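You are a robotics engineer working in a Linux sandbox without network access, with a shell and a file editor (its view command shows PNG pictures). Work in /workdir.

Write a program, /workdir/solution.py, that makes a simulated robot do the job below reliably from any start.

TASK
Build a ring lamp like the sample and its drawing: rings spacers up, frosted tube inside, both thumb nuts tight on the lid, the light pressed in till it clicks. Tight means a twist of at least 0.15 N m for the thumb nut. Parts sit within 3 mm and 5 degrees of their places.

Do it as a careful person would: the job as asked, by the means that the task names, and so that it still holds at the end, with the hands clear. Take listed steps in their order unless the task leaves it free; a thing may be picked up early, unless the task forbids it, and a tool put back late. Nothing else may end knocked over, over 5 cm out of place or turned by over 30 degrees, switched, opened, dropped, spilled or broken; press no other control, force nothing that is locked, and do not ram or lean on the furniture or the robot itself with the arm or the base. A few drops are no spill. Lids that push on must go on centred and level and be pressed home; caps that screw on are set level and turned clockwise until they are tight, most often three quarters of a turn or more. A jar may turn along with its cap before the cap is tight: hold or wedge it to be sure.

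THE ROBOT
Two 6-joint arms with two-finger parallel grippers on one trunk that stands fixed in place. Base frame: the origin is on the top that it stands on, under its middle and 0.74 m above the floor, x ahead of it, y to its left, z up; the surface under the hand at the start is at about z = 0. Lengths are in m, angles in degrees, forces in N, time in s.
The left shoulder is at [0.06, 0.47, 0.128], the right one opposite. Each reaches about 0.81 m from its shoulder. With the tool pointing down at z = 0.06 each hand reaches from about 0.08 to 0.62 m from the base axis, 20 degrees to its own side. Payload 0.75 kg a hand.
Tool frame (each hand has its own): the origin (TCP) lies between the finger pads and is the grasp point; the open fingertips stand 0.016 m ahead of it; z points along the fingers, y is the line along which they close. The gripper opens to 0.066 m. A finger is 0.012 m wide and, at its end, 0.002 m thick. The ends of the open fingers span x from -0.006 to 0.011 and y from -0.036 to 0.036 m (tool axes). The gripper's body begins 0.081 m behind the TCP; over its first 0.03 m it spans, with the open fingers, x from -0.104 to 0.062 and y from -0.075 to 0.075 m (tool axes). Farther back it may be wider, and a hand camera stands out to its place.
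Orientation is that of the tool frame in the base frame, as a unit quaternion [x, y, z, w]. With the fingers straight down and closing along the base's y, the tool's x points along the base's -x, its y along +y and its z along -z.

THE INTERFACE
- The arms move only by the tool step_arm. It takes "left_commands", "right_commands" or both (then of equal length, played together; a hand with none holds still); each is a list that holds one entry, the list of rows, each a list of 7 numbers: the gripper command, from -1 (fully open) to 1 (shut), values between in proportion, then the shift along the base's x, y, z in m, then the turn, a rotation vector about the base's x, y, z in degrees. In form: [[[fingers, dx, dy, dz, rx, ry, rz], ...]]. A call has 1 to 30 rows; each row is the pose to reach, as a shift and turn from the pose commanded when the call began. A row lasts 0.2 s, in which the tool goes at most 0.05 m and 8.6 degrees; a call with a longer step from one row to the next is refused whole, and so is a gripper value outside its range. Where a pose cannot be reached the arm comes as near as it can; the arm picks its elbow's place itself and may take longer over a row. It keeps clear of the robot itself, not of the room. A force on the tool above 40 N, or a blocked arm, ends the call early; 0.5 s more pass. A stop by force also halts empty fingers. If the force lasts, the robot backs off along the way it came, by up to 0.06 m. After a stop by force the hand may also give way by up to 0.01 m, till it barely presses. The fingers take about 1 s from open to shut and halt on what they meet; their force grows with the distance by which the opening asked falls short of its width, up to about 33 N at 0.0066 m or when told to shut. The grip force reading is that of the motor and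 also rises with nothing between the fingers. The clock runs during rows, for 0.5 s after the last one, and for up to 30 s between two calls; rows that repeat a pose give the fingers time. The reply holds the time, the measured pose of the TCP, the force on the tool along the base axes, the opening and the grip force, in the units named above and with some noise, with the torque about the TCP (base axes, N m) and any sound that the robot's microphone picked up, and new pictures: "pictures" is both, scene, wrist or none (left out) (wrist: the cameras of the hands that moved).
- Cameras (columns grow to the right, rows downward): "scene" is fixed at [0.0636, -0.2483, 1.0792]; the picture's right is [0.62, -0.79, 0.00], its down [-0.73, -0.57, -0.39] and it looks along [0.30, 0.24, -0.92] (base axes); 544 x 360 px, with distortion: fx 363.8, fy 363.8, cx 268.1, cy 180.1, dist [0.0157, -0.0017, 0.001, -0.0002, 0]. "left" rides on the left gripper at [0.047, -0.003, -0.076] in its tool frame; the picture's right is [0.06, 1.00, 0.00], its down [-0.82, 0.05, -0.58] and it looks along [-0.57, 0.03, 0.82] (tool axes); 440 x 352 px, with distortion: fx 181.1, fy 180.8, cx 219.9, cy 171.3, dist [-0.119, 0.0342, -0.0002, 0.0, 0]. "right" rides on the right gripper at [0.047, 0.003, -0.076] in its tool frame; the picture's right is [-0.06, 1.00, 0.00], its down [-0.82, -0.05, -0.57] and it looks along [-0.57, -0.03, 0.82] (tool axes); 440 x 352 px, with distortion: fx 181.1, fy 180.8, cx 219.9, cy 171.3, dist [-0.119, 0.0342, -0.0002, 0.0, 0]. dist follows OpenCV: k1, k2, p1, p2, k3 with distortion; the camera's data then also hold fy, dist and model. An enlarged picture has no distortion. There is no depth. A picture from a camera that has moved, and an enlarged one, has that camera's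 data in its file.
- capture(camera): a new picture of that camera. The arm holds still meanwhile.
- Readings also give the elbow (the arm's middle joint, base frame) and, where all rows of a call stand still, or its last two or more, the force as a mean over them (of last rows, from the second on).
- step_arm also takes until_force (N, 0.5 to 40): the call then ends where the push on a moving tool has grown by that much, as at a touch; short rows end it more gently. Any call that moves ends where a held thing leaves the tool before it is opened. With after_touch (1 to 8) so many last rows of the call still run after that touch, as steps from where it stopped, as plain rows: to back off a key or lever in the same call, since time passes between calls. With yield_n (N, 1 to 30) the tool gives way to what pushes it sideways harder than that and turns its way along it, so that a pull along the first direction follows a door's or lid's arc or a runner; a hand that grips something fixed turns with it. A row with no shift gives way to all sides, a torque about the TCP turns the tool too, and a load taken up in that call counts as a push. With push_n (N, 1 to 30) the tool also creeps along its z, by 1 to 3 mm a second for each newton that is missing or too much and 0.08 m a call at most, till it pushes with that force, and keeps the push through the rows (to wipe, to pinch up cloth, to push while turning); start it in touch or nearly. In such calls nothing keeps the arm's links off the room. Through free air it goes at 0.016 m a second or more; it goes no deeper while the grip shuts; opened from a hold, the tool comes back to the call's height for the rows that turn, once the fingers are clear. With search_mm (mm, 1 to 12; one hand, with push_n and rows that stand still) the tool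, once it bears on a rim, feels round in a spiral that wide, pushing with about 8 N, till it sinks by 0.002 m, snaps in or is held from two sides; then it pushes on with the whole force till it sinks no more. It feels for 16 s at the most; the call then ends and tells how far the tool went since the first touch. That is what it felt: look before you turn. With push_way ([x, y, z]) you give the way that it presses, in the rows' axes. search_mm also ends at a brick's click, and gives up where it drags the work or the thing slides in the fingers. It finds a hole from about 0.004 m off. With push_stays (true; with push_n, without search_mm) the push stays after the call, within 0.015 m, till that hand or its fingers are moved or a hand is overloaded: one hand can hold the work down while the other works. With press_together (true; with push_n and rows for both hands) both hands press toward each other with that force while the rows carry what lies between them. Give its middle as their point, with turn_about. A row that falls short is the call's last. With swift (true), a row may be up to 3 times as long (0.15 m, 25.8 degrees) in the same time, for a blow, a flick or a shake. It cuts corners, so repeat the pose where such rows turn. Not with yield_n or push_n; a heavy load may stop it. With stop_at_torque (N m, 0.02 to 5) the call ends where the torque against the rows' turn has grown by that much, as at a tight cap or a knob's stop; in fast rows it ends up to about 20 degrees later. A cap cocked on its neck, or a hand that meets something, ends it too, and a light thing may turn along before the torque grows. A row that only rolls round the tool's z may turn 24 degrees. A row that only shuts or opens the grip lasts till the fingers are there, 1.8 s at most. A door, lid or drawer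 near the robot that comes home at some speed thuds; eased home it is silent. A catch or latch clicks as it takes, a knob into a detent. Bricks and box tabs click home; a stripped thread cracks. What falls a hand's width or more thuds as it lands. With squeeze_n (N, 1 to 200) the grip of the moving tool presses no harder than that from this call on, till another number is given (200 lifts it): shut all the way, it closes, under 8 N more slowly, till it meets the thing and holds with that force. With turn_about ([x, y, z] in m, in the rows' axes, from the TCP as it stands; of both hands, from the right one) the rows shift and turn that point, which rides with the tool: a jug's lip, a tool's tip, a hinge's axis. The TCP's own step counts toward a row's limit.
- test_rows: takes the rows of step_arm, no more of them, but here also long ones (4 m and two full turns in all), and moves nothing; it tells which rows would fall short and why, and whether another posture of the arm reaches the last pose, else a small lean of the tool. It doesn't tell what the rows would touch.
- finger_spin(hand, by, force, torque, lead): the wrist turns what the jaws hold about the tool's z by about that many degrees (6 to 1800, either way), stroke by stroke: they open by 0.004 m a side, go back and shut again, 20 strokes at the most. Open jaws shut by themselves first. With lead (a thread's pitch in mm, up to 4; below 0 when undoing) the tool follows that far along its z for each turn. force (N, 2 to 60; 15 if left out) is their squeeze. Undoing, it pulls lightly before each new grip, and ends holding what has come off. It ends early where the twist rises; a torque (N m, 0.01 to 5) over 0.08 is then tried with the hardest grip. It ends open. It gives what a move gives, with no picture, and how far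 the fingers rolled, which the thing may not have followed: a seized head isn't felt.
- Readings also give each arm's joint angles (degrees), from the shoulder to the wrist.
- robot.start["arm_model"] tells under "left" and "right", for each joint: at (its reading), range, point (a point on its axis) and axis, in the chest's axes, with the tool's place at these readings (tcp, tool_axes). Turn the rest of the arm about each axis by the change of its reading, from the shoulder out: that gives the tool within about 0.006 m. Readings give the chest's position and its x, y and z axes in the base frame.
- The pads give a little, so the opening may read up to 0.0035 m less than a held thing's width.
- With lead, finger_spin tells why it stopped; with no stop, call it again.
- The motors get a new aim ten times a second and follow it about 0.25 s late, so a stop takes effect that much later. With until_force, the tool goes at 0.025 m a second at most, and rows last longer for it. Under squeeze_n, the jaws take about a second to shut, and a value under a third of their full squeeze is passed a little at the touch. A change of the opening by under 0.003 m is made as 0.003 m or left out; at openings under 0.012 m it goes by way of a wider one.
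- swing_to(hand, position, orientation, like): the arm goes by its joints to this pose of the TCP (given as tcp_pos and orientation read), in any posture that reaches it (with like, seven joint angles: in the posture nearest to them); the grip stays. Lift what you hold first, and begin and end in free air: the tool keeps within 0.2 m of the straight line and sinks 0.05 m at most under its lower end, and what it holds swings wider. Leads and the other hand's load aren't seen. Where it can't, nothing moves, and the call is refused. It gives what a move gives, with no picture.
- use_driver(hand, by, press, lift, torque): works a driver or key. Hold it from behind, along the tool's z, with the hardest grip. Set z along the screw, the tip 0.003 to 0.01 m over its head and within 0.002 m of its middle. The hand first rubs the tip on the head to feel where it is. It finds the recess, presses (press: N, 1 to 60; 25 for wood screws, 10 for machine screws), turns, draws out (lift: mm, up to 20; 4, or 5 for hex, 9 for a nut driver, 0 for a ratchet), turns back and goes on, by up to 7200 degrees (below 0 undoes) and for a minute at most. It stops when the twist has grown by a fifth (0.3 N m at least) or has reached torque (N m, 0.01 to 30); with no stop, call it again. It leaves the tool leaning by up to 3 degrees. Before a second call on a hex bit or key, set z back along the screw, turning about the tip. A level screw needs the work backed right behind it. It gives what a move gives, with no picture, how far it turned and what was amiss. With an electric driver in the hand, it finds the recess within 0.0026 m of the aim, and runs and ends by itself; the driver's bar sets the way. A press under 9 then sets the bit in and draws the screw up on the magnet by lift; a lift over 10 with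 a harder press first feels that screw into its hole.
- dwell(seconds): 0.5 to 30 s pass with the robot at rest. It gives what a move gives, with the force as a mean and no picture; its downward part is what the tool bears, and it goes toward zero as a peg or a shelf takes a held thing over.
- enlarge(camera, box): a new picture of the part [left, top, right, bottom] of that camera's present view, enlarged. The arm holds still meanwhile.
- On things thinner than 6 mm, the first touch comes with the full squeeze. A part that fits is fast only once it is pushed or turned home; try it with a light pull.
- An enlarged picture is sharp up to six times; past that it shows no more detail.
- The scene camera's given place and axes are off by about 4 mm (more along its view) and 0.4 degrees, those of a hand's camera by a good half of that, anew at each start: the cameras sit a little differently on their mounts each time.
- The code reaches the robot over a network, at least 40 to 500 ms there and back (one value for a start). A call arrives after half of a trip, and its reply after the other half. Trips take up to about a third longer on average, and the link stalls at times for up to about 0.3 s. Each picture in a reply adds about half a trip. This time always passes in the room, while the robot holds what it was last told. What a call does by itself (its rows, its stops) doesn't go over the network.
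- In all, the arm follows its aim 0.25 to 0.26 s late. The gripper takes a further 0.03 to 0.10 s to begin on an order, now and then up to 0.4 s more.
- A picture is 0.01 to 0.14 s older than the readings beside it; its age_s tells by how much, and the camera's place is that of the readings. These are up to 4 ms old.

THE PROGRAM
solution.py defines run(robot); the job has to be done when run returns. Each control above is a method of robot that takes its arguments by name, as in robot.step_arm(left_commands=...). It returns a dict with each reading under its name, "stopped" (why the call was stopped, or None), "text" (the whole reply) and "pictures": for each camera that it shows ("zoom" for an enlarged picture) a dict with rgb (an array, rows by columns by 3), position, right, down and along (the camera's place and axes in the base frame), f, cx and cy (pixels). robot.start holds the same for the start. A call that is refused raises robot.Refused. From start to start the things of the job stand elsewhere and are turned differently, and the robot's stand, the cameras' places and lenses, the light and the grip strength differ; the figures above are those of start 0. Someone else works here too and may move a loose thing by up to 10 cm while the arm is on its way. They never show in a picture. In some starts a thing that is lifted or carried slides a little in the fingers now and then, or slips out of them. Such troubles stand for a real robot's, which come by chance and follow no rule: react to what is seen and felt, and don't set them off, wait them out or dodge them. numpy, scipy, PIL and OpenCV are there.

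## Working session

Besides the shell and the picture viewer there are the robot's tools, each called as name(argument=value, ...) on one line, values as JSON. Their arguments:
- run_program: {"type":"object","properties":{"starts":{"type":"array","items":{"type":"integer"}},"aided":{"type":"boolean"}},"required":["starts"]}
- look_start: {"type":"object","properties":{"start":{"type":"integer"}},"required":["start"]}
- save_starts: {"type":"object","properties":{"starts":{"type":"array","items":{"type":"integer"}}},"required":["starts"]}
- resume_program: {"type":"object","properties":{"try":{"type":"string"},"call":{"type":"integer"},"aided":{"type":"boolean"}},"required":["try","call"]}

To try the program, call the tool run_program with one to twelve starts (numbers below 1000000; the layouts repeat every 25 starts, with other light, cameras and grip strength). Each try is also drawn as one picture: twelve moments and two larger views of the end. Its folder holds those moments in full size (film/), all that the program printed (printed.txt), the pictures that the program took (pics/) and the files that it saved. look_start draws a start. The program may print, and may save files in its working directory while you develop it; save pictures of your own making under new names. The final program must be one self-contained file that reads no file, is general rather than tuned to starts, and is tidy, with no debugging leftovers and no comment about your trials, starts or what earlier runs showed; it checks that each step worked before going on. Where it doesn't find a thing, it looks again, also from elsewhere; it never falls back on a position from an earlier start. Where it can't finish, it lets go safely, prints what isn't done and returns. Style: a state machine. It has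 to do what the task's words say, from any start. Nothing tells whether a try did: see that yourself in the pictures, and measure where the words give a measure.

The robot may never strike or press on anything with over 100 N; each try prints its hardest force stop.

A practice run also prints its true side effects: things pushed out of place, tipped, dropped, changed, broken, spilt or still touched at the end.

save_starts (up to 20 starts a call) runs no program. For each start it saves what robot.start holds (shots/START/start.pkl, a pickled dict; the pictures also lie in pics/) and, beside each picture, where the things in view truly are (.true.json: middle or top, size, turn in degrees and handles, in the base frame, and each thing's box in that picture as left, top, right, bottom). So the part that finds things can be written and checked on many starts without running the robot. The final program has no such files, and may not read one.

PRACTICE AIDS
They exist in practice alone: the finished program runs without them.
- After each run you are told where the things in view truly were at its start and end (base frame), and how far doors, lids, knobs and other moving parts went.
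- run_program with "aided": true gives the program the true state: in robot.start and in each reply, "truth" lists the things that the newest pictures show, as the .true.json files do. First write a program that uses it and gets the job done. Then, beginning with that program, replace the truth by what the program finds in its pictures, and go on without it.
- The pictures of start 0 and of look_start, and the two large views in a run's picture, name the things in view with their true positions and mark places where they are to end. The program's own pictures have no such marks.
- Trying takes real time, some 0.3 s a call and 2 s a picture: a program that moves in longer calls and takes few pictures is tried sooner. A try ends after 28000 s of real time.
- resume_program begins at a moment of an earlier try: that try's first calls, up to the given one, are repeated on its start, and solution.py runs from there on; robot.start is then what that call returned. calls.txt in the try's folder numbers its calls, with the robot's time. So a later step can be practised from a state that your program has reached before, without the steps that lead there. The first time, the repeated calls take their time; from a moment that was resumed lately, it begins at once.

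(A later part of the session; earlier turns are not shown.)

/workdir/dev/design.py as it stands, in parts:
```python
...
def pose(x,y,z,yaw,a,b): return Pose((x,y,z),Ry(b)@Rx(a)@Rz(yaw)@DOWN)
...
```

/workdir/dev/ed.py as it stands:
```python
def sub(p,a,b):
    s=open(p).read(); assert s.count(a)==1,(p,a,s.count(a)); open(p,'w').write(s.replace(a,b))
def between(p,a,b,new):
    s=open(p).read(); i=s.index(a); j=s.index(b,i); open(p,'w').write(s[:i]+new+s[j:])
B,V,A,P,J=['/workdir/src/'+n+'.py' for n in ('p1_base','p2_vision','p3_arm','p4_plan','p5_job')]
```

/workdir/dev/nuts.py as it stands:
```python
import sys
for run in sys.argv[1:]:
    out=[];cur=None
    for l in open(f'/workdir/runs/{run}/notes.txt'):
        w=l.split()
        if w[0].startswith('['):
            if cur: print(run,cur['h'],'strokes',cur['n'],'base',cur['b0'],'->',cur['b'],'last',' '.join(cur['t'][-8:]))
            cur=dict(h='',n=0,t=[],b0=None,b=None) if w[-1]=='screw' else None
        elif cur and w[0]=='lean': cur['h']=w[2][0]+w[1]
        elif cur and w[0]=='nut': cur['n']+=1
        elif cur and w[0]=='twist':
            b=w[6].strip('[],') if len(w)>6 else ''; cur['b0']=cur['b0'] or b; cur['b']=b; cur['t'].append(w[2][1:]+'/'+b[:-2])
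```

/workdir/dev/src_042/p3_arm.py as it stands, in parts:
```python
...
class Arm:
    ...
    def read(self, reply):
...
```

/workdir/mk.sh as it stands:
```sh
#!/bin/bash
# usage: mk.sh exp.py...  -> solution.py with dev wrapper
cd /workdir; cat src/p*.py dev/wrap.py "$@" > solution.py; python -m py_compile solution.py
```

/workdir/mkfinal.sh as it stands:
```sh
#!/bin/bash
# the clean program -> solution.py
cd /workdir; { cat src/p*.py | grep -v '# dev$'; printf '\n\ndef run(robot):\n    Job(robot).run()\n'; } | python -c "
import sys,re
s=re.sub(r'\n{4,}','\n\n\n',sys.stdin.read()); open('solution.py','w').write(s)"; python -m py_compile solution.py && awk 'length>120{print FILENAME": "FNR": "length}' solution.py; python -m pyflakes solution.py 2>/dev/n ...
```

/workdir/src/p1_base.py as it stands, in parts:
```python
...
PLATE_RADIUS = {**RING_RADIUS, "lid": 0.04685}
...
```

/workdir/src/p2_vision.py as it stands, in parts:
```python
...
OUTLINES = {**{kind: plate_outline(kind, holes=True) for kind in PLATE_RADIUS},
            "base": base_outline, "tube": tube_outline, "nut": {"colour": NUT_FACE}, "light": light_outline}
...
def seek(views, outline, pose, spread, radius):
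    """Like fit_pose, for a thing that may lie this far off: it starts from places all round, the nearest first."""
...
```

```bash
cd /workdir && cat > /tmp/e.py <<'E'
exec(open('/workdir/dev/ed.py').read())
between(P,'''    One picture hardly tells a nut's height''','''    if kind != "tube" or not pose.upright:''','''    One picture hardly tells a nut's height, so that is kept. The tube's lean is told by its far end, seen through it.
    """
    turning, sliding = 0.1 if kind in PLATE_RADIUS else 1e-6, 0.0005 if kind == "nut" else 0.005
    top = seek([view], OUTLINES[kind], pose, [0.01, 0.01, sliding, turning, turning, turning], 0.008)
''')
E
python /tmp/e.py; ./mkfinal.sh; cp -r src dev/src_046; ./mk.sh dev/x2.py; cat dev/sum.sh
```

```text
1897 solution.py
#!/bin/bash
cd /workdir; for d in runs/$1_start*; do echo "== $d $(grep '^\[' $d/notes.txt | tail -1)"; awk '/^\[/{k=$4" "$5} /stroke/{c[k]++} END{for(x in c) if(c[x]>(x~/sink/?26:7)) printf "%s:%d  ",x,c[x]}' $d/notes.txt; grep -E "SETBACK|reseat" $d/notes.txt | tr '\n' ';'; echo; python dev/nuts.py ${d#runs/} | cut -d' ' -f2-; done
```

run_program(starts=[25,26,27,28,29,30,31,32], aided=true)

```text
start 25: the program ran to its end; ended at 2605 s after 846 calls; force stops 0; side effects: none; picture: runs/046_start25/film.png
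truly, at the start (base frame, m): lamp base middle [0.351, 0.008, 0.078], turned -94.0 degrees; frosted tube middle [0.405, -0.399, 0.055], turned -106.0 degrees; lamp lid middle [0.359, 0.513, 0.005], turned -17.0 degrees; small lamp ring middle [0.284, -0.131, 0.007], turned -70.0 degrees; medium lamp ring middle [0.195, 0.354, 0.007], turned -135.0 degrees; large lamp ring middle [0.494, -0.078, 0.007], turned -90.0 degrees; widest lamp ring middle [0.488, 0.19, 0.007], turned -8.0 degrees; widest lamp ring middle [0.235, -0.3, 0.007], turned -71.0 degrees; large lamp ring middle [0.441, 0.415, 0.007], turned -61.0 degrees; medium lamp ring middle [0.492, -0.267, 0.007], turned -126.0 degrees; small lamp ring middle [0.325, 0.156, 0.007], turned -124.0 degrees; thumb nut middle [0.212, 0.036, 0.008], turned -76.0 degrees; thumb nut middle [0.207, -0.021, 0.008], turned -113.0 degrees; lamp light middle [0.494, 0.055, 0.018], turned -75.0 degrees
truly, at the end (base frame, m): lamp base middle [0.352, 0.011, 0.078], turned -92.0 degrees; lamp lid middle [0.352, 0.011, 0.142], turned 88.0 degrees; small lamp ring middle [0.352, 0.01, 0.131], turned -91.0 degrees; medium lamp ring middle [0.352, 0.01, 0.047], turned -92.0 degrees; large lamp ring middle [0.351, 0.011, 0.103], turned -92.0 degrees; widest lamp ring middle [0.352, 0.01, 0.075], turned -92.0 degrees; widest lamp ring middle [0.352, 0.011, 0.089], turned -92.0 degrees; large lamp ring middle [0.352, 0.011, 0.061], turned 88.0 degrees; medium lamp ring middle [0.352, 0.011, 0.117], turned -92.0 degrees; small lamp ring middle [0.352, 0.011, 0.033], turned -92.0 degrees; thumb nut middle [0.353, 0.047, 0.155], turned 153.0 degrees; thumb nut middle [0.35, -0.025, 0.155], turned 64.0 degrees; lamp light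 middle [0.352, 0.011, 0.149], turned -142.0 degrees; large engraved plate middle [0.195, -0.78, 0.064], turned -90.0 degrees; large drilled plate middle [0.327, -0.78, 0.057], turned -90.0 degrees
Setback: the widest is not where it was
Setback: the left arm stopped: stopped in row 5 (left hand): the held thing left the tool; the commanded pose is now the measured one
Setback: the left arm stopped: stopped in row 3 (left hand): the held thing left the tool; the commanded pose is now the measured one
Setback: the light is not where it was
cpu 325

start 26: the program ran to its end; ended at 1734 s after 647 calls; force stops 0; side effects: none; picture: runs/046_start26/film.png
truly, at the start (base frame, m): lamp base middle [0.322, 0.008, 0.078], turned -98.0 degrees; frosted tube middle [0.491, -0.448, 0.055], turned -72.0 degrees; lamp lid middle [0.338, 0.49, 0.005], turned 10.0 degrees; small lamp ring middle [0.211, -0.12, 0.007], turned -87.0 degrees; medium lamp ring middle [0.21, 0.325, 0.007], turned -112.0 degrees; large lamp ring middle [0.49, -0.16, 0.007], turned -74.0 degrees; widest lamp ring middle [0.486, 0.195, 0.007], turned 4.0 degrees; widest lamp ring middle [0.265, -0.298, 0.007], turned -95.0 degrees; large lamp ring middle [0.486, 0.394, 0.007], turned -18.0 degrees; medium lamp ring middle [0.539, -0.327, 0.007], turned -114.0 degrees; small lamp ring middle [0.275, 0.191, 0.007], turned -179.0 degrees; thumb nut middle [0.183, 0.037, 0.008], turned -62.0 degrees; thumb nut middle [0.196, -0.01, 0.008], turned -109.0 degrees; lamp light middle [0.446, 0.068, 0.018], turned -119.0 degrees
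truly, at the end (base frame, m): lamp base middle [0.323, 0.008, 0.078], turned -99.0 degrees; lamp lid middle [0.322, 0.008, 0.142], turned 81.0 degrees; small lamp ring middle [0.322, 0.007, 0.131], turned -99.0 degrees; medium lamp ring middle [0.323, 0.008, 0.047], turned -99.0 degrees; large lamp ring middle [0.322, 0.007, 0.103], turned 81.0 degrees; widest lamp ring middle [0.323, 0.007, 0.089], turned -99.0 degrees; widest lamp ring middle [0.324, 0.008, 0.075], turned -99.0 degrees; large lamp ring middle [0.323, 0.008, 0.061], turned -99.0 degrees; medium lamp ring middle [0.322, 0.007, 0.117], turned -99.0 degrees; small lamp ring middle [0.323, 0.008, 0.033], turned -99.0 degrees; thumb nut middle [0.328, 0.043, 0.155], turned -22.0 degrees; thumb nut middle [0.317, -0.028, 0.155], turned 108.0 degrees; lamp light middle [0.322, 0.008, 0.149], turned 33.0 degrees; large engraved plate middle [0.195, -0.78, 0.064], turned -90.0 degrees; large drilled plate middle [0.327, -0.78, 0.057], turned -90.0 degrees
cpu 178

start 27: the program ran to its end; ended at 2609 s after 899 calls; force stops 0; side effects: none; picture: runs/046_start27/film.png
truly, at the start (base frame, m): lamp base middle [0.355, 0.026, 0.078], turned -92.0 degrees; frosted tube middle [0.324, -0.315, 0.055], turned -77.0 degrees; lamp lid middle [0.383, 0.465, 0.005], turned 25.0 degrees; small lamp ring middle [0.278, -0.151, 0.007], turned -86.0 degrees; medium lamp ring middle [0.194, 0.343, 0.007], turned -99.0 degrees; large lamp ring middle [0.428, -0.151, 0.007], turned -76.0 degrees; widest lamp ring middle [0.427, 0.197, 0.007], turned -13.0 degrees; widest lamp ring middle [0.165, -0.299, 0.007], turned -97.0 degrees; large lamp ring middle [0.448, 0.374, 0.007],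 turned -47.0 degrees; medium lamp ring middle [0.491, -0.314, 0.007], turned -103.0 degrees; small lamp ring middle [0.259, 0.21, 0.007], turned -166.0 degrees; thumb nut middle [0.197, 0.091, 0.008], turned -94.0 degrees; thumb nut middle [0.196, 0.017, 0.008], turned -73.0 degrees; lamp light middle [0.473, 0.046, 0.018], turned -63.0 degrees
truly, at the end (base frame, m): lamp base middle [0.356, 0.029, 0.078], turned -99.0 degrees; lamp lid middle [0.356, 0.029, 0.142], turned -99.0 degrees; small lamp ring middle [0.356, 0.029, 0.13], turned -99.0 degrees; medium lamp ring middle [0.357, 0.029, 0.047], turned 81.0 degrees; large lamp ring middle [0.357, 0.029, 0.06], turned -99.0 degrees; widest lamp ring middle [0.356, 0.028, 0.074], turned -99.0 degrees; widest lamp ring middle [0.356, 0.028, 0.088], turned -99.0 degrees; large lamp ring middle [0.356, 0.028, 0.102], turned 81.0 degrees; medium lamp ring middle [0.356, 0.029, 0.116], turned -99.0 degrees; small lamp ring middle [0.356, 0.028, 0.033], turned -99.0 degrees; thumb nut middle [0.362, 0.064, 0.154], turned -171.0 degrees; thumb nut middle [0.351, -0.007, 0.154], turned -70.0 degrees; lamp light middle [0.356, 0.029, 0.148], turned -130.0 degrees; large engraved plate middle [0.195, -0.78, 0.064], turned -90.0 degrees; large drilled plate middle [0.327, -0.78, 0.057], turned -90.0 degrees
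Setback: the right arm stopped: stopped in row 18 (right hand): the held thing left the tool; the commanded pose is now the measured one
Setback: the widest is not in its place
Setback: the lid does not go in
cpu 317

start 28: the program ran to its end; ended at 2091 s after 716 calls; force stops 0; side effects: none; picture: runs/046_start28/film.png
truly, at the start (base frame, m): lamp base middle [0.358, 0.023, 0.078], turned -96.0 degrees; frosted tube middle [0.329, -0.305, 0.055], turned -79.0 degrees; lamp lid middle [0.318, 0.496, 0.005], turned -10.0 degrees; small lamp ring middle [0.18, -0.104, 0.007], turned -64.0 degrees; medium lamp ring middle [0.275, 0.33, 0.007], turned -130.0 degrees; large lamp ring middle [0.42, -0.163, 0.007], turned -89.0 degrees; widest lamp ring middle [0.483, 0.196, 0.007], turned -24.0 degrees; widest lamp ring middle [0.185, -0.31, 0.007], turned -142.0 degrees; large lamp ring middle [0.462, 0.404, 0.007], turned -64.0 degrees; medium lamp ring middle [0.47, -0.301, 0.007], turned -88.0 degrees; small lamp ring middle [0.258, 0.155, 0.007], turned -174.0 degrees; thumb nut middle [0.197, 0.068, 0.008], turned -111.0 degrees; thumb nut middle [0.198, 0.006, 0.008], turned -113.0 degrees; lamp light middle [0.509, 0.028, 0.018], turned -78.0 degrees
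truly, at the end (base frame, m): lamp base middle [0.36, 0.02, 0.078], turned -100.0 degrees; lamp lid middle [0.36, 0.02, 0.142], turned -100.0 degrees; small lamp ring middle [0.36, 0.02, 0.131], turned -100.0 degrees; medium lamp ring middle [0.36, 0.02, 0.117], turned -100.0 degrees; large lamp ring middle [0.36, 0.02, 0.103], turned -100.0 degrees; widest lamp ring middle [0.36, 0.02, 0.075], turned -100.0 degrees; widest lamp ring middle [0.36, 0.02, 0.089], turned 80.0 degrees; large lamp ring middle [0.361, 0.02, 0.061], turned -100.0 degrees; medium lamp ring middle [0.361, 0.02, 0.047], turned -100.0 degrees; small lamp ring middle [0.361, 0.02, 0.033], turned -101.0 degrees; thumb nut middle [0.354, -0.015, 0.155], turned 70.0 degrees; thumb nut middle [0.367, 0.056, 0.155], turned -130.0 degrees; lamp light middle [0.36, 0.02, 0.149], turned -67.0 degrees; large engraved plate middle [0.195, -0.78, 0.064], turned -90.0 degrees; large drilled plate middle [0.327, -0.78, 0.057], turned -90.0 degrees
Setback: the medium is not where it was
cpu 225

start 29: the program ran to its end; ended at 3785 s after 920 calls; force stops 0; side effects: none; picture: runs/046_start29/film.png
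truly, at the start (base frame, m): lamp base middle [0.359, 0.009, 0.078], turned -99.0 degrees; frosted tube middle [0.431, -0.47, 0.055], turned -87.0 degrees; lamp lid middle [0.296, 0.487, 0.005], turned 5.0 degrees; small lamp ring middle [0.206, -0.11, 0.007], turned -104.0 degrees; medium lamp ring middle [0.275, 0.33, 0.007], turned -130.0 degrees; large lamp ring middle [0.467, -0.159, 0.007], turned -64.0 degrees; widest lamp ring middle [0.442, 0.185, 0.007], turned -13.0 degrees; widest lamp ring middle [0.269, -0.311, 0.007], turned -86.0 degrees; large lamp ring middle [0.453, 0.368, 0.007], turned -53.0 degrees; medium lamp ring middle [0.542, -0.319, 0.007], turned -83.0 degrees; small lamp ring middle [0.155, 0.15, 0.007], turned -174.0 degrees; thumb nut middle [0.179, 0.04, 0.008], turned -90.0 degrees; thumb nut middle [0.241, 0.041, 0.008], turned -102.0 degrees; lamp light middle [0.481, 0.009, 0.018], turned -108.0 degrees
truly, at the end (base frame, m): lamp base middle [0.389, 0.029, 0.078], turned -123.0 degrees; frosted tube middle [0.389, 0.03, 0.081], turned -157.0 degrees; lamp lid middle [0.388, 0.029, 0.142], turned 56.0 degrees; small lamp ring middle [0.388, 0.03, 0.131], turned -123.0 degrees; medium lamp ring middle [0.389, 0.03, 0.047], turned -123.0 degrees; large lamp ring middle [0.389, 0.03, 0.103], turned -123.0 degrees; widest lamp ring middle [0.389, 0.029, 0.075], turned -123.0 degrees; widest lamp ring middle [0.389, 0.03, 0.089], turned -123.0 degrees; large lamp ring middle [0.389, 0.03, 0.061], turned -124.0 degrees; medium lamp ring middle [0.389, 0.03, 0.117], turned -123.0 degrees; small lamp ring middle [0.389, 0.03, 0.033], turned -124.0 degrees; thumb nut middle [0.408, 0.06, 0.155], turned 37.0 degrees; thumb nut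 middle [0.241, 0.041, 0.008], turned -102.0 degrees; lamp light middle [0.323, -0.46, 0.018], turned -153.0 degrees; large engraved plate middle [0.195, -0.78, 0.064], turned -90.0 degrees; large drilled plate middle [0.327, -0.78, 0.057], turned -90.0 degrees
Setback: the nut is not seen on its rod
Setback: the nut is not in its place
Setback: the lamp is not where it was
Setback: the lamp is not where it was
Setback: the lamp is not where it was
Setback: the lamp is not where it was
Setback: the lamp is not where it was
Setback: the lamp is not where it was
Setback: the lamp is not where it was
Setback: the lamp is not where it was
Setback: the lamp is not where it was
Not done: these parts are not in place: nut, nut, light
cpu 768

start 30: the program ran to its end; ended at 2013 s after 646 calls; force stops 0; side effects: none; picture: runs/046_start30/film.png
truly, at the start (base frame, m): lamp base middle [0.345, 0.033, 0.078], turned -87.0 degrees; frosted tube middle [0.323, -0.328, 0.055], turned -110.0 degrees; lamp lid middle [0.229, 0.497, 0.005], turned 14.0 degrees; small lamp ring middle [0.179, -0.105, 0.007], turned -37.0 degrees; medium lamp ring middle [0.25, 0.33, 0.007], turned -127.0 degrees; large lamp ring middle [0.424, -0.157, 0.007], turned -79.0 degrees; widest lamp ring middle [0.43, 0.2, 0.007], turned -20.0 degrees; widest lamp ring middle [0.188, -0.295, 0.007], turned -84.0 degrees; large lamp ring middle [0.458, 0.369, 0.007], turned -43.0 degrees; medium lamp ring middle [0.533, -0.331, 0.007], turned -116.0 degrees; small lamp ring middle [0.276, 0.19, 0.007], turned -173.0 degrees; thumb nut middle [0.197, 0.057, 0.008], turned -117.0 degrees; thumb nut middle [0.242, 0.025, 0.008], turned -87.0 degrees; lamp light middle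 [0.477, -0.044, 0.018], turned -89.0 degrees
truly, at the end (base frame, m): lamp base middle [0.347, 0.031, 0.078], turned -90.0 degrees; frosted tube middle [0.347, 0.03, 0.081], turned 178.0 degrees; lamp lid middle [0.346, 0.03, 0.142], turned 90.0 degrees; small lamp ring middle [0.347, 0.031, 0.131], turned -91.0 degrees; medium lamp ring middle [0.347, 0.031, 0.047], turned -91.0 degrees; large lamp ring middle [0.347, 0.03, 0.103], turned -91.0 degrees; widest lamp ring middle [0.347, 0.03, 0.075], turned -90.0 degrees; widest lamp ring middle [0.346, 0.031, 0.089], turned 90.0 degrees; large lamp ring middle [0.346, 0.031, 0.061], turned -91.0 degrees; medium lamp ring middle [0.347, 0.031, 0.117], turned -91.0 degrees; small lamp ring middle [0.347, 0.031, 0.033], turned 90.0 degrees; thumb nut middle [0.347, 0.067, 0.155], turned -51.0 degrees; thumb nut middle [0.346, -0.005, 0.155], turned 77.0 degrees; lamp light middle [0.346, 0.03, 0.149], turned -25.0 degrees; large engraved plate middle [0.195, -0.78, 0.064], turned -90.0 degrees; large drilled plate middle [0.327, -0.78, 0.057], turned -90.0 degrees
cpu 189

start 31: the program ran to its end; ended at 1715 s after 654 calls; force stops 0; side effects: none; picture: runs/046_start31/film.png
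truly, at the start (base frame, m): lamp base middle [0.351, 0.023, 0.078], turned -86.0 degrees; frosted tube middle [0.434, -0.452, 0.055], turned -115.0 degrees; lamp lid middle [0.319, 0.514, 0.005], turned 26.0 degrees; small lamp ring middle [0.284, -0.127, 0.007], turned -48.0 degrees; medium lamp ring middle [0.248, 0.333, 0.007], turned -100.0 degrees; large lamp ring middle [0.446, -0.142, 0.007], turned -78.0 degrees; widest lamp ring middle [0.456, 0.196, 0.007], turned 7.0 degrees; widest lamp ring middle [0.232, -0.299, 0.007], turned -92.0 degrees; large lamp ring middle [0.475, 0.388, 0.007], turned -80.0 degrees; medium lamp ring middle [0.411, -0.306, 0.007], turned -94.0 degrees; small lamp ring middle [0.299, 0.186, 0.007], turned -128.0 degrees; thumb nut middle [0.187, -0.042, 0.008], turned -80.0 degrees; thumb nut middle [0.198, 0.032, 0.008], turned -100.0 degrees; lamp light middle [0.5, 0.05, 0.018], turned -62.0 degrees
truly, at the end (base frame, m): lamp base middle [0.352, 0.024, 0.078], turned -86.0 degrees; lamp lid middle [0.352, 0.024, 0.142], turned 95.0 degrees; small lamp ring middle [0.352, 0.024, 0.131], turned -85.0 degrees; medium lamp ring middle [0.352, 0.024, 0.047], turned -86.0 degrees; large lamp ring middle [0.352, 0.024, 0.103], turned -85.0 degrees; widest lamp ring middle [0.352, 0.025, 0.075], turned -85.0 degrees; widest lamp ring middle [0.352, 0.023, 0.089], turned -86.0 degrees; large lamp ring middle [0.352, 0.025, 0.061], turned -85.0 degrees; medium lamp ring middle [0.352, 0.024, 0.117], turned 95.0 degrees; small lamp ring middle [0.352, 0.024, 0.033], turned -86.0 degrees; thumb nut middle [0.355, -0.012, 0.155], turned 163.0 degrees; thumb nut middle [0.349, 0.06, 0.155], turned 25.0 degrees; lamp light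 middle [0.352, 0.024, 0.149], turned 60.0 degrees; large engraved plate middle [0.195, -0.78, 0.064], turned -90.0 degrees; large drilled plate middle [0.327, -0.78, 0.057], turned -90.0 degrees
cpu 187

start 32: the program ran to its end; ended at 2002 s after 704 calls; force stops 0; side effects: none; picture: runs/046_start32/film.png
truly, at the start (base frame, m): lamp base middle [0.36, 0.002, 0.078], turned -98.0 degrees; frosted tube middle [0.361, -0.486, 0.055], turned -116.0 degrees; lamp lid middle [0.406, 0.506, 0.005], turned 4.0 degrees; small lamp ring middle [0.227, -0.118, 0.007], turned -91.0 degrees; medium lamp ring middle [0.275, 0.33, 0.007], turned -130.0 degrees; large lamp ring middle [0.438, -0.176, 0.007], turned -94.0 degrees; widest lamp ring middle [0.442, 0.174, 0.007], turned 10.0 degrees; widest lamp ring middle [0.239, -0.327, 0.007], turned -126.0 degrees; large lamp ring middle [0.451, 0.389, 0.007], turned -30.0 degrees; medium lamp ring middle [0.534, -0.319, 0.007], turned -102.0 degrees; small lamp ring middle [0.287, 0.183, 0.007], turned -155.0 degrees; thumb nut middle [0.252, 0.088, 0.008], turned -113.0 degrees; thumb nut middle [0.215, 0.029, 0.008], turned -113.0 degrees; lamp light middle [0.49, -0.023, 0.018], turned -99.0 degrees
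truly, at the end (base frame, m): lamp base middle [0.361, 0.001, 0.078], turned -99.0 degrees; frosted tube middle [0.361, 0.002, 0.081], turned -171.0 degrees; lamp lid middle [0.361, 0.001, 0.142], turned -99.0 degrees; small lamp ring middle [0.361, 0.001, 0.131], turned -98.0 degrees; medium lamp ring middle [0.361, 0.001, 0.117], turned -99.0 degrees; large lamp ring middle [0.362, 0.001, 0.061], turned -99.0 degrees; widest lamp ring middle [0.361, 0.001, 0.089], turned -99.0 degrees; widest lamp ring middle [0.361, 0.001, 0.075], turned -99.0 degrees; large lamp ring middle [0.361, 0.0, 0.103], turned -99.0 degrees; medium lamp ring middle [0.361, 0.001, 0.047], turned -99.0 degrees; small lamp ring middle [0.361, 0.001, 0.033], turned -99.0 degrees; thumb nut middle [0.355, -0.035, 0.155], turned -48.0 degrees; thumb nut middle [0.367, 0.036, 0.155], turned 156.0 degrees; lamp light middle [0.361, 0.001, 0.149], turned -49.0 degrees; large engraved plate middle [0.195, -0.78, 0.064], turned -90.0 degrees; large drilled plate middle [0.327, -0.78, 0.057], turned -90.0 degrees
Setback: the large is not where it was
cpu 218
```

```bash
cd /workdir; dev/sum.sh 046 2>&1 | cut -c1-420; awk '/step 10 set_on/{f=1} f' runs/046_start29/notes.txt | grep -v seen | head -120 | cut -c1-210
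```

```text
== runs/046_start25 [844] t=2599 step 13 finish
2 thread:8      SETBACK the widest is not where it was;    SETBACK the left arm stopped: stopped in row 5 (left hand): the held thing left the tool; the commanded pose is now the measured one;    SETBACK the left arm stopped: stopped in row 3 (left hand): the held thing left the tool; the commanded pose is now the measured one;    SETBACK the light is not where it was;
l0 strokes 8 base -94.0 -> -92.0 last .15/-93 .16/-93 .18/-93 .13/-93 .19/-93 .08/-93 .07/-92 0.04/-92
l0 strokes 1 base -91.0 -> -91.0 last .29/-91 .26/-91 .26/-91
r0 strokes 8 base -91.0 -> -92.0 last .02/-92 .03/-92 .16/-92 .14/-92 .19/-92 .26/-92 .26/-92 .29/-92
== runs/046_start26 [645] t=1728 step 13 finish

l0 strokes 8 base -98.0 -> -98.0 last .03/-98 .07/-98 .07/-98 .08/-98 .12/-98 .24/-98 .27/-98 .3/-98
r0 strokes 8 base -98.0 -> -99.0 last .03/-99 .02/-99 .05/-99 .18/-99 .19/-99 .26/-99 .28/-99 .29/-99
== runs/046_start27 [897] t=2604 step 13 finish
1 thread:14  9 thread:24      SETBACK the right arm stopped: stopped in row 18 (right hand): the held thing left the tool; the commanded pose is now the measured one;    SETBACK the widest is not in its place;[351] t=1228 step 8 reseat;[366] t=1275 step 8 reseat;    SETBACK the lid does not go in;
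l0 strokes 9 base -92.0 -> -95.0 last .12/-93 .12/-93 .44/-93 .38/-94 .02/-94 .03/-94 .1/-95 .2/-95
r1 strokes 9 base -95.0 -> -99.0 last .04/-95 .08/-95 .07/-95 .07/-95 .12/-96 .38/-96 .24/-96 .27/-99
== runs/046_start28 [714] t=2085 step 13 finish
7 thread:11      SETBACK the medium is not where it was;
l0 strokes 8 base -96.0 -> -96.0 last .02/-96 .05/-96 .1/-96 .06/-96 .09/-96 .32/-96 .22/-96 .25/-96
r0 strokes 8 base -96.0 -> -100.0 last .01/-98 .07/-100 0.0/-100 .05/-100 .11/-100 .27/-100 .28/-100 .32/-100
== runs/046_start29 [916] t=3749 step 10 recover
    SETBACK the nut is not seen on its rod;    SETBACK the nut is not in its place;    SETBACK the lamp is not where it was;    SETBACK the lamp is not where it was;    SETBACK the lamp is not where it was;    SETBACK the lamp is not where it was;    SETBACK the lamp is not where it was;    SETBACK the lamp is not where it was;    SETBACK the lamp is not where it was;    SETBACK the lamp is not where it was;    SETBA
l0 strokes 9 base -98.0 -> -90.0 last .08/-99 .01/-99 .1/-99 .16/-99 .14/-99 .2/-98 .11/-97 0.0/-90
== runs/046_start30 [644] t=2007 step 13 finish
10 set_on:11  
l0 strokes 8 base -87.0 -> -87.0 last 0.04/-87 .0/-87 .06/-87 .11/-87 .12/-87 .22/-87 .23/-87 .25/-87
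r2 strokes 8 base -88.0 -> -90.0 last .04/-90 0.0/-90 .01/-90 .03/-90 .13/-90 .23/-90 .34/-90 .29/-90
== runs/046_start31 [652] t=1709 step 13 finish
4 thread:13  8 sink:31  
l0 strokes 8 base -86.0 -> -85.0 last 0.0/-85 .0/-85 .06/-85 .06/-85 .05/-85 .24/-85 .23/-85 .23/-85
r0 strokes 8 base -85.0 -> -86.0 last 0.03/-85 .04/-85 .02/-86 .11/-86 .16/-86 .25/-86 .33/-86 .35/-86
== runs/046_start32 [702] t=1995 step 13 finish
    SETBACK the large is not where it was;
l0 strokes 8 base -98.0 -> -98.0 last .05/-98 .02/-98 .01/-98 .01/-98 .09/-98 .21/-98 .23/-98 .22/-98
r0 strokes 8 base -98.0 -> -99.0 last .01/-99 .05/-99 .01/-99 .04/-99 .13/-99 .3/-99 .31/-99 .3/-99
[279] t=999 step 10 set_on
    stroke 9.0 0 [2.81 0.62 4.18 0.47 0.21 0.26] [0. 0. 0. 0. 0. 0.] [  8.2 -12.7   4.3]
    stroke 9.0 14 [ 0.95 -0.27  9.05 -0.28 -0.05  0.15] [-2.53 -0.56  4.34 -0.43 -0.19 -0.23] [  9.6 -11.8   3.5]
    stroke -4.5 0 [-0.34 -0.63 -3.33  0.08 -0.04 -0.12] [-3.1  -0.39  4.31 -0.26 -0.16 -0.32] [  9.7 -11.8   3.6]
[284] t=1010 step 10 screw
    lean 0 left
    nut [-0.01 -0.34  5.04] 0.93 [([0.359, 0.009, 0.078], -98.0, 0), ([0.365, 0.044, 0.16], 11.0, 0)]
       twist -100 -0.01 0.094 0.0212 -2.8 [-98.0, -25.0]
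       twist -60 0.03 0.094 0.0212 -3.0 [-98.0, -65.0]
       twist -24 0.01 0.094 0.0212 -3.1 [-98.0, -101.0]
       twist 13 -0.01 0.094 0.0212 -3.3 [-99.0, -137.0]
       twist 49 0.03 0.094 0.0212 -3.3 [-99.0, -174.0]
       twist 86 0.0 0.094 0.0212 -3.5 [-99.0, 150.0]
       twist 122 0.01 0.094 0.0212 -3.7 [-99.0, 114.0]
       twist 159 -0.02 0.094 0.0212 -3.8 [-99.0, 96.0]
    nut [-0.03 -0.5   4.56] 0.89 [([0.359, 0.009, 0.078], -99.0, 0), ([0.365, 0.044, 0.16], 96.0, 0)]
       twist -100 0.01 0.075 0.0212 -3.9 [-99.0, 65.0]
       twist -60 -0.01 0.075 0.0212 -4.0 [-99.0, 25.0]
       twist -20 0.01 0.075 0.0212 -4.1 [-98.0, -15.0]
       twist 20 0.02 0.075 0.0212 -4.3 [-98.0, -54.0]
       twist 59 0.01 0.075 0.0212 -4.6 [-98.0, -93.0]
       twist 97 0.01 0.075 0.0212 -4.8 [-98.0, -131.0]
       twist 136 0.03 0.075 0.0212 -5.1 [-98.0, -170.0]
       twist 175 0.01 0.075 0.0212 -5.1 [-98.0, -174.0]
    nut [ 0.01 -0.45  4.32] 0.96 [([0.359, 0.009, 0.078], -98.0, 0), ([0.365, 0.044, 0.159], -174.0, 0)]
       twist -100 0.03 0.06 0.0214 -2.5 [-98.0, 154.0]
       twist -63 0.03 0.06 0.0212 -2.6 [-98.0, 118.0]
       twist -27 0.04 0.06 0.0212 -2.6 [-98.0, 82.0]
       twist 9 0.05 0.06 0.0212 -2.6 [-98.0, 46.0]
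       twist 43 0.05 0.06 0.0212 -2.8 [-99.0, 13.0]
       twist 75 0.05 0.06 0.0212 -3.0 [-99.0, -19.0]
       twist 107 0.01 0.06 0.0212 -3.1 [-98.0, -52.0]
       twist 140 0.05 0.06 0.0212 -3.4 [-98.0, -84.0]
    nut [ 0.16 -0.47  3.26] 0.9 [([0.359, 0.009, 0.078], -98.0, 0), ([0.365, 0.044, 0.158], -84.0, 0)]
       twist -100 0.04 0.075 0.0214 -3.7 [-98.0, -116.0]
       twist -64 0.04 0.075 0.0214 -3.6 [-99.0, -152.0]
       twist -29 -0.02 0.075 0.0212 -3.9 [-99.0, 174.0]
       twist 7 0.05 0.075 0.0212 -3.9 [-99.0, 139.0]
       twist 39 0.04 0.075 0.0212 -4.1 [-99.0, 106.0]
       twist 72 0.01 0.075 0.0212 -4.3 [-99.0, 74.0]
       twist 104 0.02 0.075 0.0212 -4.4 [-99.0, 41.0]
       twist 137 0.02 0.075 0.0212 -4.5 [-99.0, 9.0]
    nut [ 0.22 -0.36  2.43] 0.91 [([0.359, 0.009, 0.078], -99.0, 0), ([0.365, 0.044, 0.157], 9.0, 0)]
       twist -100 0.04 0.084 0.0214 -2.7 [-99.0, -26.0]
       twist -65 -0.01 0.084 0.0214 -2.6 [-99.0, -61.0]
       twist -29 0.02 0.084 0.0212 -2.7 [-99.0, -96.0]
       twist 6 0.06 0.084 0.0212 -3.0 [-99.0, -131.0]
       twist 36 -0.01 0.084 0.0212 -3.1 [-99.0, -161.0]
       twist 67 0.05 0.084 0.0212 -3.1 [-99.0, 169.0]
       twist 97 0.01 0.084 0.0212 -3.2 [-99.0, 138.0]
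       twist 128 0.02 0.084 0.0212 -3.2 [-99.0, 108.0]
       twist 158 0.02 0.084 0.0212 -3.2 [-99.0, 96.0]
    nut [ 0.2  -0.52  1.49] 0.89 [([0.359, 0.009, 0.078], -99.0, 0), ([0.365, 0.044, 0.157], 96.0, 0)]
       twist -100 0.0 0.084 0.0214 -1.2 [-99.0, 63.0]
       twist -60 -0.05 0.084 0.0214 -1.3 [-99.0, 23.0]
       twist -20 0.04 0.084 0.0212 -1.4 [-99.0, -16.0]
       twist 14 0.06 0.084 0.0212 -1.6 [-99.0, -50.0]
       twist 45 -0.01 0.084 0.0212 -1.7 [-99.0, -80.0]
       twist 76 -0.0 0.084 0.0212 -1.7 [-99.0, -111.0]
       twist 107 0.04 0.084 0.0212 -1.8 [-99.0, -142.0]
       twist 138 -0.02 0.084 0.0212 -2.0 [-99.0, -172.0]
    nut [ 0.25 -0.36  0.51] 0.89 [([0.359, 0.009, 0.078], -99.0, 0), ([0.365, 0.044, 0.156], -172.0, 0)]
       twist -109 0.02 0.084 0.0214 -1.3 [-99.0, 162.0]
       twist -78 -0.03 0.084 0.0214 -1.4 [-99.0, 132.0]
       twist -48 0.01 0.084 0.0214 -1.5 [-99.0, 101.0]
       twist -17 0.02 0.084 0.0212 -1.6 [-99.0, 71.0]
       twist 14 0.03 0.084 0.0212 -1.7 [-99.0, 41.0]
       twist 45 0.03 0.084 0.0212 -1.7 [-99.0, 10.0]
       twist 76 0.0 0.084 0.0212 -1.8 [-99.0, -20.0]
       twist 107 -0.01 0.084 0.0212 -2.1 [-99.0, -51.0]
       twist 137 0.04 0.084 0.0212 -2.2 [-99.0, -82.0]
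    nut [ 0.38 -0.72  0.31] 0.94 [([0.36, 0.009, 0.078], -99.0, 0), ([0.365, 0.044, 0.155], -82.0, 0)]
       twist -109 0.0 0.084 0.0214 -2.6 [-99.0, -106.0]
       twist -78 0.04 0.084 0.0214 -2.7 [-99.0, -137.0]
       twist -48 0.03 0.084 0.0214 -2.8 [-99.0, -168.0]
       twist -17 0.07 0.084 0.0212 -2.9 [-99.0, 162.0]
       twist 13 0.05 0.084 0.0212 -3.1 [-99.0, 133.0]
       twist 42 0.08 0.084 0.0212 -3.2 [-99.0, 104.0]
       twist 68 0.14 0.084 0.0212 -3.5 [-99.0, 79.0]
       twist 82 0.2 0.084 0.0216 -3.5 [-99.0, 69.0]
       twist 87 0.18 0.084 0.0216 -3.5 [-99.0, 65.0]
       twist 92 0.19 0.084 0.022 -3.4 [-99.0, 64.0]
       twist 97 0.18 0.084 0.0224 -3.5 [-99.0, 63.0]
       twist 102 0.16 0.084 0.0224 -3.4 [-99.0, 62.0]
       twist 107 0.08 0.084 0.0222 -3.5 [-99.0, 62.0]
       twist 112 0.01 0.084 0.0216 -3.3 [-99.0, 62.0]
       twist 117 0.1 0.084 0.021 -3.3 [-99.0, 62.0]
       twist 122 0.16 0.084 0.0206 -3.0 [-99.0, 62.0]
       twist 127 0.14 0.084 0.0208 -2.8 [-99.0, 62.0]
       twist 132 0.2 0.084 0.0204 -3.0 [-98.0, 62.0]
       twist 137 0.11 0.084 0.0194 -2.9 [-97.0, 62.0]
       twist 142 -0.0 0.084 0.016 -2.9 [-90.0, 70.0]
    nut [10.71 15.84  0.79] 0.19 [([0.389, 0.029, 0.078], -123.0, 0), ([0.408, 0.06, 0.155], 37.0, 0)]
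[429] t=1320 step 10 recover
[436] t=1335 step 10 check
    lamp [ 18.04 -15.21   0.     0.     0.     7.71] 0.16 65 [([0.389, 0.029, 0.078], -123.0, 0)] -91.3
    lamp [-20.54  13.52   0.    -0.    -0.    -4.74] 0.14 45 [([0.389, 0.029, 0.078], -123.0, 0)] -103.7
    placed [-0.74 -1.63 13.73 -0.   -0.   -0.  ] 0.08 12
    SETBACK the nut is not in its place
[438] t=1346 step 10 recover
[444] t=1367 step 10 search
    fallen nut [427.94  11.32  16.73] [  20.69  -45.29 -124.44] 0.52 74
    fallen nut [449.78  27.23  11.8 ] [45.67 97.34 97.34] 0.36 138
[484] t=1554 step 10 choose
    plan left nut [0.   3.85 3.3 ] [ 122.05 -122.05   10.68] [0.36 0.05 0.17] [0.44 0.12 0.43]
[484] t=1554 step 10 inspect
    lamp [-2.75 20.53  0.   -0.   -0.    4.75] 0.15 49 [([0.389, 0.029, 0.078], -123.0, 0)] -94.3
    SETBACK the lamp is not where it was
[486] t=1595 step 10 recover
[492] t=1609 step 10 search
    fallen nut [437.76  29.23  11.8 ] [49.01 94.15 94.15] 0.42 88
    fallen nut [367.98  65.11  16.  ] [ 0. -0. -0.] 0.0 0
    fallen nut [434.36  43.5   16.73] [  26.98  -37.85 -103.98] 0.35 117
[532] t=1797 step 10 choose
    plan left nut [0.   1.07 3.3 ] [-122.05  122.05   10.68] [0.36 0.05 0.17] [0.44 0.51 0.34]
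[532] t=1797 step 10 inspect
    lamp [-1.66 20.2   0.   -0.   -0.   17.72] 0.15 50 [([0.389, 0.029, 0.078], -123.0, 0)] -81.3
    SETBACK the lamp is not where it was
[534] t=1838 step 10 recover
[540] t=1853 step 10 search
```

```bash
cd /workdir && cat > dev/n3.py <<'E'
import glob,re,sys
for d in sorted(glob.glob('runs/03[78]_*')+glob.glob('runs/04[026]_*')+[x for a in sys.argv[1:] for x in glob.glob(f'runs/{a}_*')]):
    strokes=[]; 
    for l in open(d+'/notes.txt'):
        if l.startswith('    nut ['): strokes.append([])
        m=re.match(r'\s+twist (-?\d+) (\S+) (\S+) (\S+) (\S+) \[(.*)\]',l)
        if m and strokes: strokes[-1].append((int(m[1]),float(m[2]),float(m[4]),m[6]))
    for s in strokes:
        if not s: continue
        o=[x[2] for x in s]
        if max(o)-min(o)>0.00045:
            print(d[5:],' '.join(f'{a}:{t:.2f}/{op*1e3:.1f}' for a,t,op,y in s[-22:]))
E
python dev/n3.py | cut -c1-420; awk '/step 10 screw/{f=1} f' runs/046_start25/notes.txt | grep -B26 -A8 -m1 "step 10 check" | cut -c1-150
```

```text
042_start11 -100:0.03/22.3 -62:-0.02/22.3 -24:-0.02/22.2 14:-0.00/22.1 52:-0.01/21.3 90:-0.02/21.3 128:0.00/21.1 167:-0.02/21.1
042_start11 -100:0.03/22.2 -63:0.01/21.5 -26:0.05/21.3 7:0.02/21.3 41:0.01/21.3 74:0.02/21.1 107:0.05/21.1 140:0.04/21.1
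042_start11 -100:0.01/22.2 -60:0.03/22.1 -22:0.02/21.3 16:0.02/21.1 54:0.06/21.1 85:0.04/21.1 116:0.05/21.1 147:0.05/21.1
042_start11 -41:0.04/20.7 -35:0.06/20.7 -30:0.05/20.7 -25:0.06/20.7 -20:0.04/20.7 -15:-0.02/20.8 -9:-0.02/20.8 -4:0.00/20.8 1:0.03/20.8 6:0.04/20.8 12:-0.01/20.8 17:-0.03/20.8 22:0.01/20.8 27:0.03/20.8 32:0.02/20.8 38:0.02/20.8 43:0.03/20.8 48:0.03/20.8 53:0.19/20.8 58:0.29/20.8 63:0.46/21.3 68:0.34/22.1
042_start11 -100:0.20/21.5 -95:0.18/21.5 -90:0.21/21.5 -85:0.16/21.1 -80:0.18/21.3 -75:0.13/20.8 -70:0.08/20.3 -65:0.17/18.6 -60:0.09/18.0 -55:0.21/17.7
042_start11 -109:0.04/22.1 -79:0.06/21.5 -48:0.00/21.5 -18:0.05/21.3 13:0.01/21.3 44:0.16/21.3 53:0.21/21.3 58:0.25/21.3 63:0.28/21.5
042_start19 -100:0.06/22.2 -69:0.02/22.2 -38:0.03/21.5 -7:0.04/21.5 23:0.05/21.1 54:0.05/21.1 85:0.02/21.1 116:0.03/21.1 147:0.03/21.1
042_start19 -100:0.04/22.2 -65:-0.01/21.5 -30:0.01/21.5 5:0.02/21.5 40:0.02/21.5 75:0.01/21.5 110:-0.03/21.5 146:-0.00/21.5
042_start20 -103:0.00/22.1 -66:-0.01/21.4 -29:0.00/21.4 8:0.07/21.1 36:0.14/21.1 50:0.21/21.1 55:0.26/21.1 60:0.29/21.4
042_start22 -100:0.03/22.1 -62:0.04/21.4 -28:0.04/21.2 7:0.02/21.2 42:0.01/21.2 76:0.01/21.2 111:0.03/21.2 146:0.06/21.2
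042_start22 -100:0.08/22.5 -73:0.06/22.5 -46:0.06/22.3 -19:0.05/22.3 7:0.07/22.3 34:0.07/21.4 61:0.07/21.2 88:0.07/21.2 115:0.06/21.2 142:0.07/21.2
042_start9 -100:0.02/22.3 -61:0.01/22.0 -21:-0.01/21.2 18:0.01/21.2 57:0.04/21.2 93:-0.00/21.2 130:0.02/21.2 166:0.04/21.2
046_start25 -112:-0.01/21.4 -84:0.00/21.4 -56:0.04/21.4 -28:0.04/21.4 1:0.05/21.4 29:0.05/21.3 57:0.15/21.3 67:0.16/21.4 77:0.18/21.6 82:0.13/22.1 87:0.19/22.2 92:0.08/21.4 97:0.07/15.4 102:-0.04/12.5
046_start25 -111:0.01/21.4 -82:0.02/21.4 -53:0.00/21.4 -24:0.02/21.4 5:0.03/21.3 33:0.16/21.3 42:0.14/21.4 51:0.19/21.4 56:0.26/21.4 61:0.26/21.6 66:0.29/21.8
046_start26 -100:-0.02/21.8 -60:0.03/21.3 -22:0.05/21.3 11:0.03/21.3 44:0.03/21.3 77:-0.01/21.3 111:0.07/21.3 140:0.03/21.3
046_start27 -100:0.02/22.2 -60:0.04/22.1 -24:0.01/21.3 12:-0.00/21.3 48:0.02/21.1 83:0.03/21.1 119:0.02/21.1 155:0.03/21.1
046_start27 -116:0.11/21.1 -95:0.08/21.1 -75:0.08/21.1 -55:0.12/21.1 -37:0.08/21.1 -19:0.12/21.1 -1:0.12/21.1 17:0.44/22.2 22:0.38/22.4 27:0.02/22.2 32:0.03/21.6 37:0.10/21.1 42:0.20/20.8
046_start27 -100:-0.03/21.6 -60:0.06/21.4 -28:0.00/21.3 3:0.04/21.1 35:0.02/21.1 67:0.05/21.3 99:0.03/21.3 130:-0.00/21.3 162:0.02/21.3
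046_start27 -100:0.06/22.2 -69:0.02/21.4 -39:0.02/21.4 -8:-0.01/21.3 22:0.02/21.3 53:0.07/21.3 82:0.05/21.3 111:0.03/21.3 140:0.02/21.1
046_start27 -111:0.08/21.1 -85:0.07/21.1 -59:0.07/21.1 -33:0.12/21.1 -16:0.38/22.1 -11:0.24/21.9 -6:0.27/21.9
046_start28 -100:-0.00/22.6 -60:0.08/22.6 -33:0.00/22.1 -7:-0.04/21.1 20:0.11/21.1 39:0.06/21.1 59:0.05/21.1 78:0.08/21.1 98:-0.02/21.1 117:0.03/21.1 137:0.06/21.1 156:0.05/21.1
046_start29 -109:0.00/21.4 -78:0.04/21.4 -48:0.03/21.4 -17:0.07/21.2 13:0.05/21.2 42:0.08/21.2 68:0.14/21.2 82:0.20/21.6 87:0.18/21.6 92:0.19/22.0 97:0.18/22.4 102:0.16/22.4 107:0.08/22.2 112:0.01/21.6 117:0.10/21.0 122:0.16/20.6 127:0.14/20.8 132:0.20/20.4 137:0.11/19.4 142:-0.00/16.0
046_start30 -100:0.09/22.7 -75:0.05/22.4 -50:0.04/21.3 -25:0.07/21.3 -1:0.04/21.3 24:0.04/21.3 49:0.00/21.3 74:-0.02/21.3 99:0.04/21.3 124:0.03/21.3 149:0.03/21.3
046_start31 -100:0.04/22.0 -65:0.05/21.6 -33:0.01/21.4 -1:0.07/21.4 28:-0.02/21.3 57:0.00/21.3 86:0.03/21.3 115:0.00/21.3 144:0.06/21.3
       twist -56 0.06 0.089 0.0214 -2.9 [-93.0, -155.0]
       twist -28 0.01 0.089 0.0214 -3.0 [-93.0, 177.0]
       twist 1 0.0 0.089 0.0213 -3.0 [-93.0, 149.0]
       twist 29 0.02 0.089 0.0213 -3.1 [-93.0, 121.0]
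       twist 57 0.01 0.089 0.0213 -3.0 [-93.0, 93.0]
       twist 85 0.02 0.089 0.0214 -3.2 [-93.0, 65.0]
       twist 113 0.01 0.089 0.0214 -3.9 [-93.0, 37.0]
       twist 141 -0.0 0.089 0.0213 -4.0 [-93.0, 10.0]
    nut [-1.01  1.43 -0.29] 0.75 [([0.351, 0.01, 0.078], -93.0, 0), ([0.353, 0.046, 0.155], 10.0, 0)]
       twist -112 -0.01 0.092 0.0214 -0.5 [-93.0, -11.0]
       twist -84 0.0 0.092 0.0214 -0.5 [-93.0, -38.0]
       twist -56 0.04 0.092 0.0214 -0.5 [-93.0, -66.0]
       twist -28 0.04 0.092 0.0214 -0.6 [-93.0, -94.0]
       twist 1 0.05 0.092 0.0214 -0.7 [-93.0, -121.0]
       twist 29 0.05 0.092 0.0213 -0.8 [-93.0, -149.0]
       twist 57 0.15 0.092 0.0213 -0.9 [-93.0, -176.0]
       twist 67 0.16 0.092 0.0214 -1.0 [-93.0, 176.0]
       twist 77 0.18 0.092 0.0216 -1.1 [-93.0, 170.0]
       twist 82 0.13 0.092 0.0221 -0.8 [-93.0, 169.0]
       twist 87 0.19 0.092 0.0222 -0.9 [-93.0, 168.0]
       twist 92 0.08 0.092 0.0214 -1.2 [-93.0, 167.0]
       twist 97 0.07 0.092 0.0154 -1.2 [-92.0, 168.0]
       twist 102 -0.04 0.092 0.0125 -0.5 [-92.0, 168.0]
    stop stopped in row 3 (left hand): the held thing left the tool; the commanded pose is now the measured one
    SETBACK the left arm stopped: stopped in row 3 (left hand): the held thing left the tool; the commanded pose is now the measured one
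[564] t=1820 step 10 recover
[572] t=1836 step 10 check
    lamp [-0.06  3.43 -0.    0.    0.    3.5 ] 0.69 296 [([0.351, 0.011, 0.078], -91.0, 0)] -90.9
    placed [ 0.24 -0.75 -2.23  0.    0.    0.  ] 0.76 109
[574] t=1846 step 10 screw
    lean 0 left
    nut [ 0.19 -0.76 -0.34] 0.81 [([0.351, 0.011, 0.078], -91.0, 0), ([0.352, 0.047, 0.155], 169.0, 0)]
       twist -100 0.29 0.077 0.0214 -2.4 [-91.0, 163.0]
       twist -95 0.26 0.077 0.0214 -2.5 [-91.0, 158.0]
       twist -90 0.26 0.077 0.0214 -2.5 [-91.0, 154.0]
```

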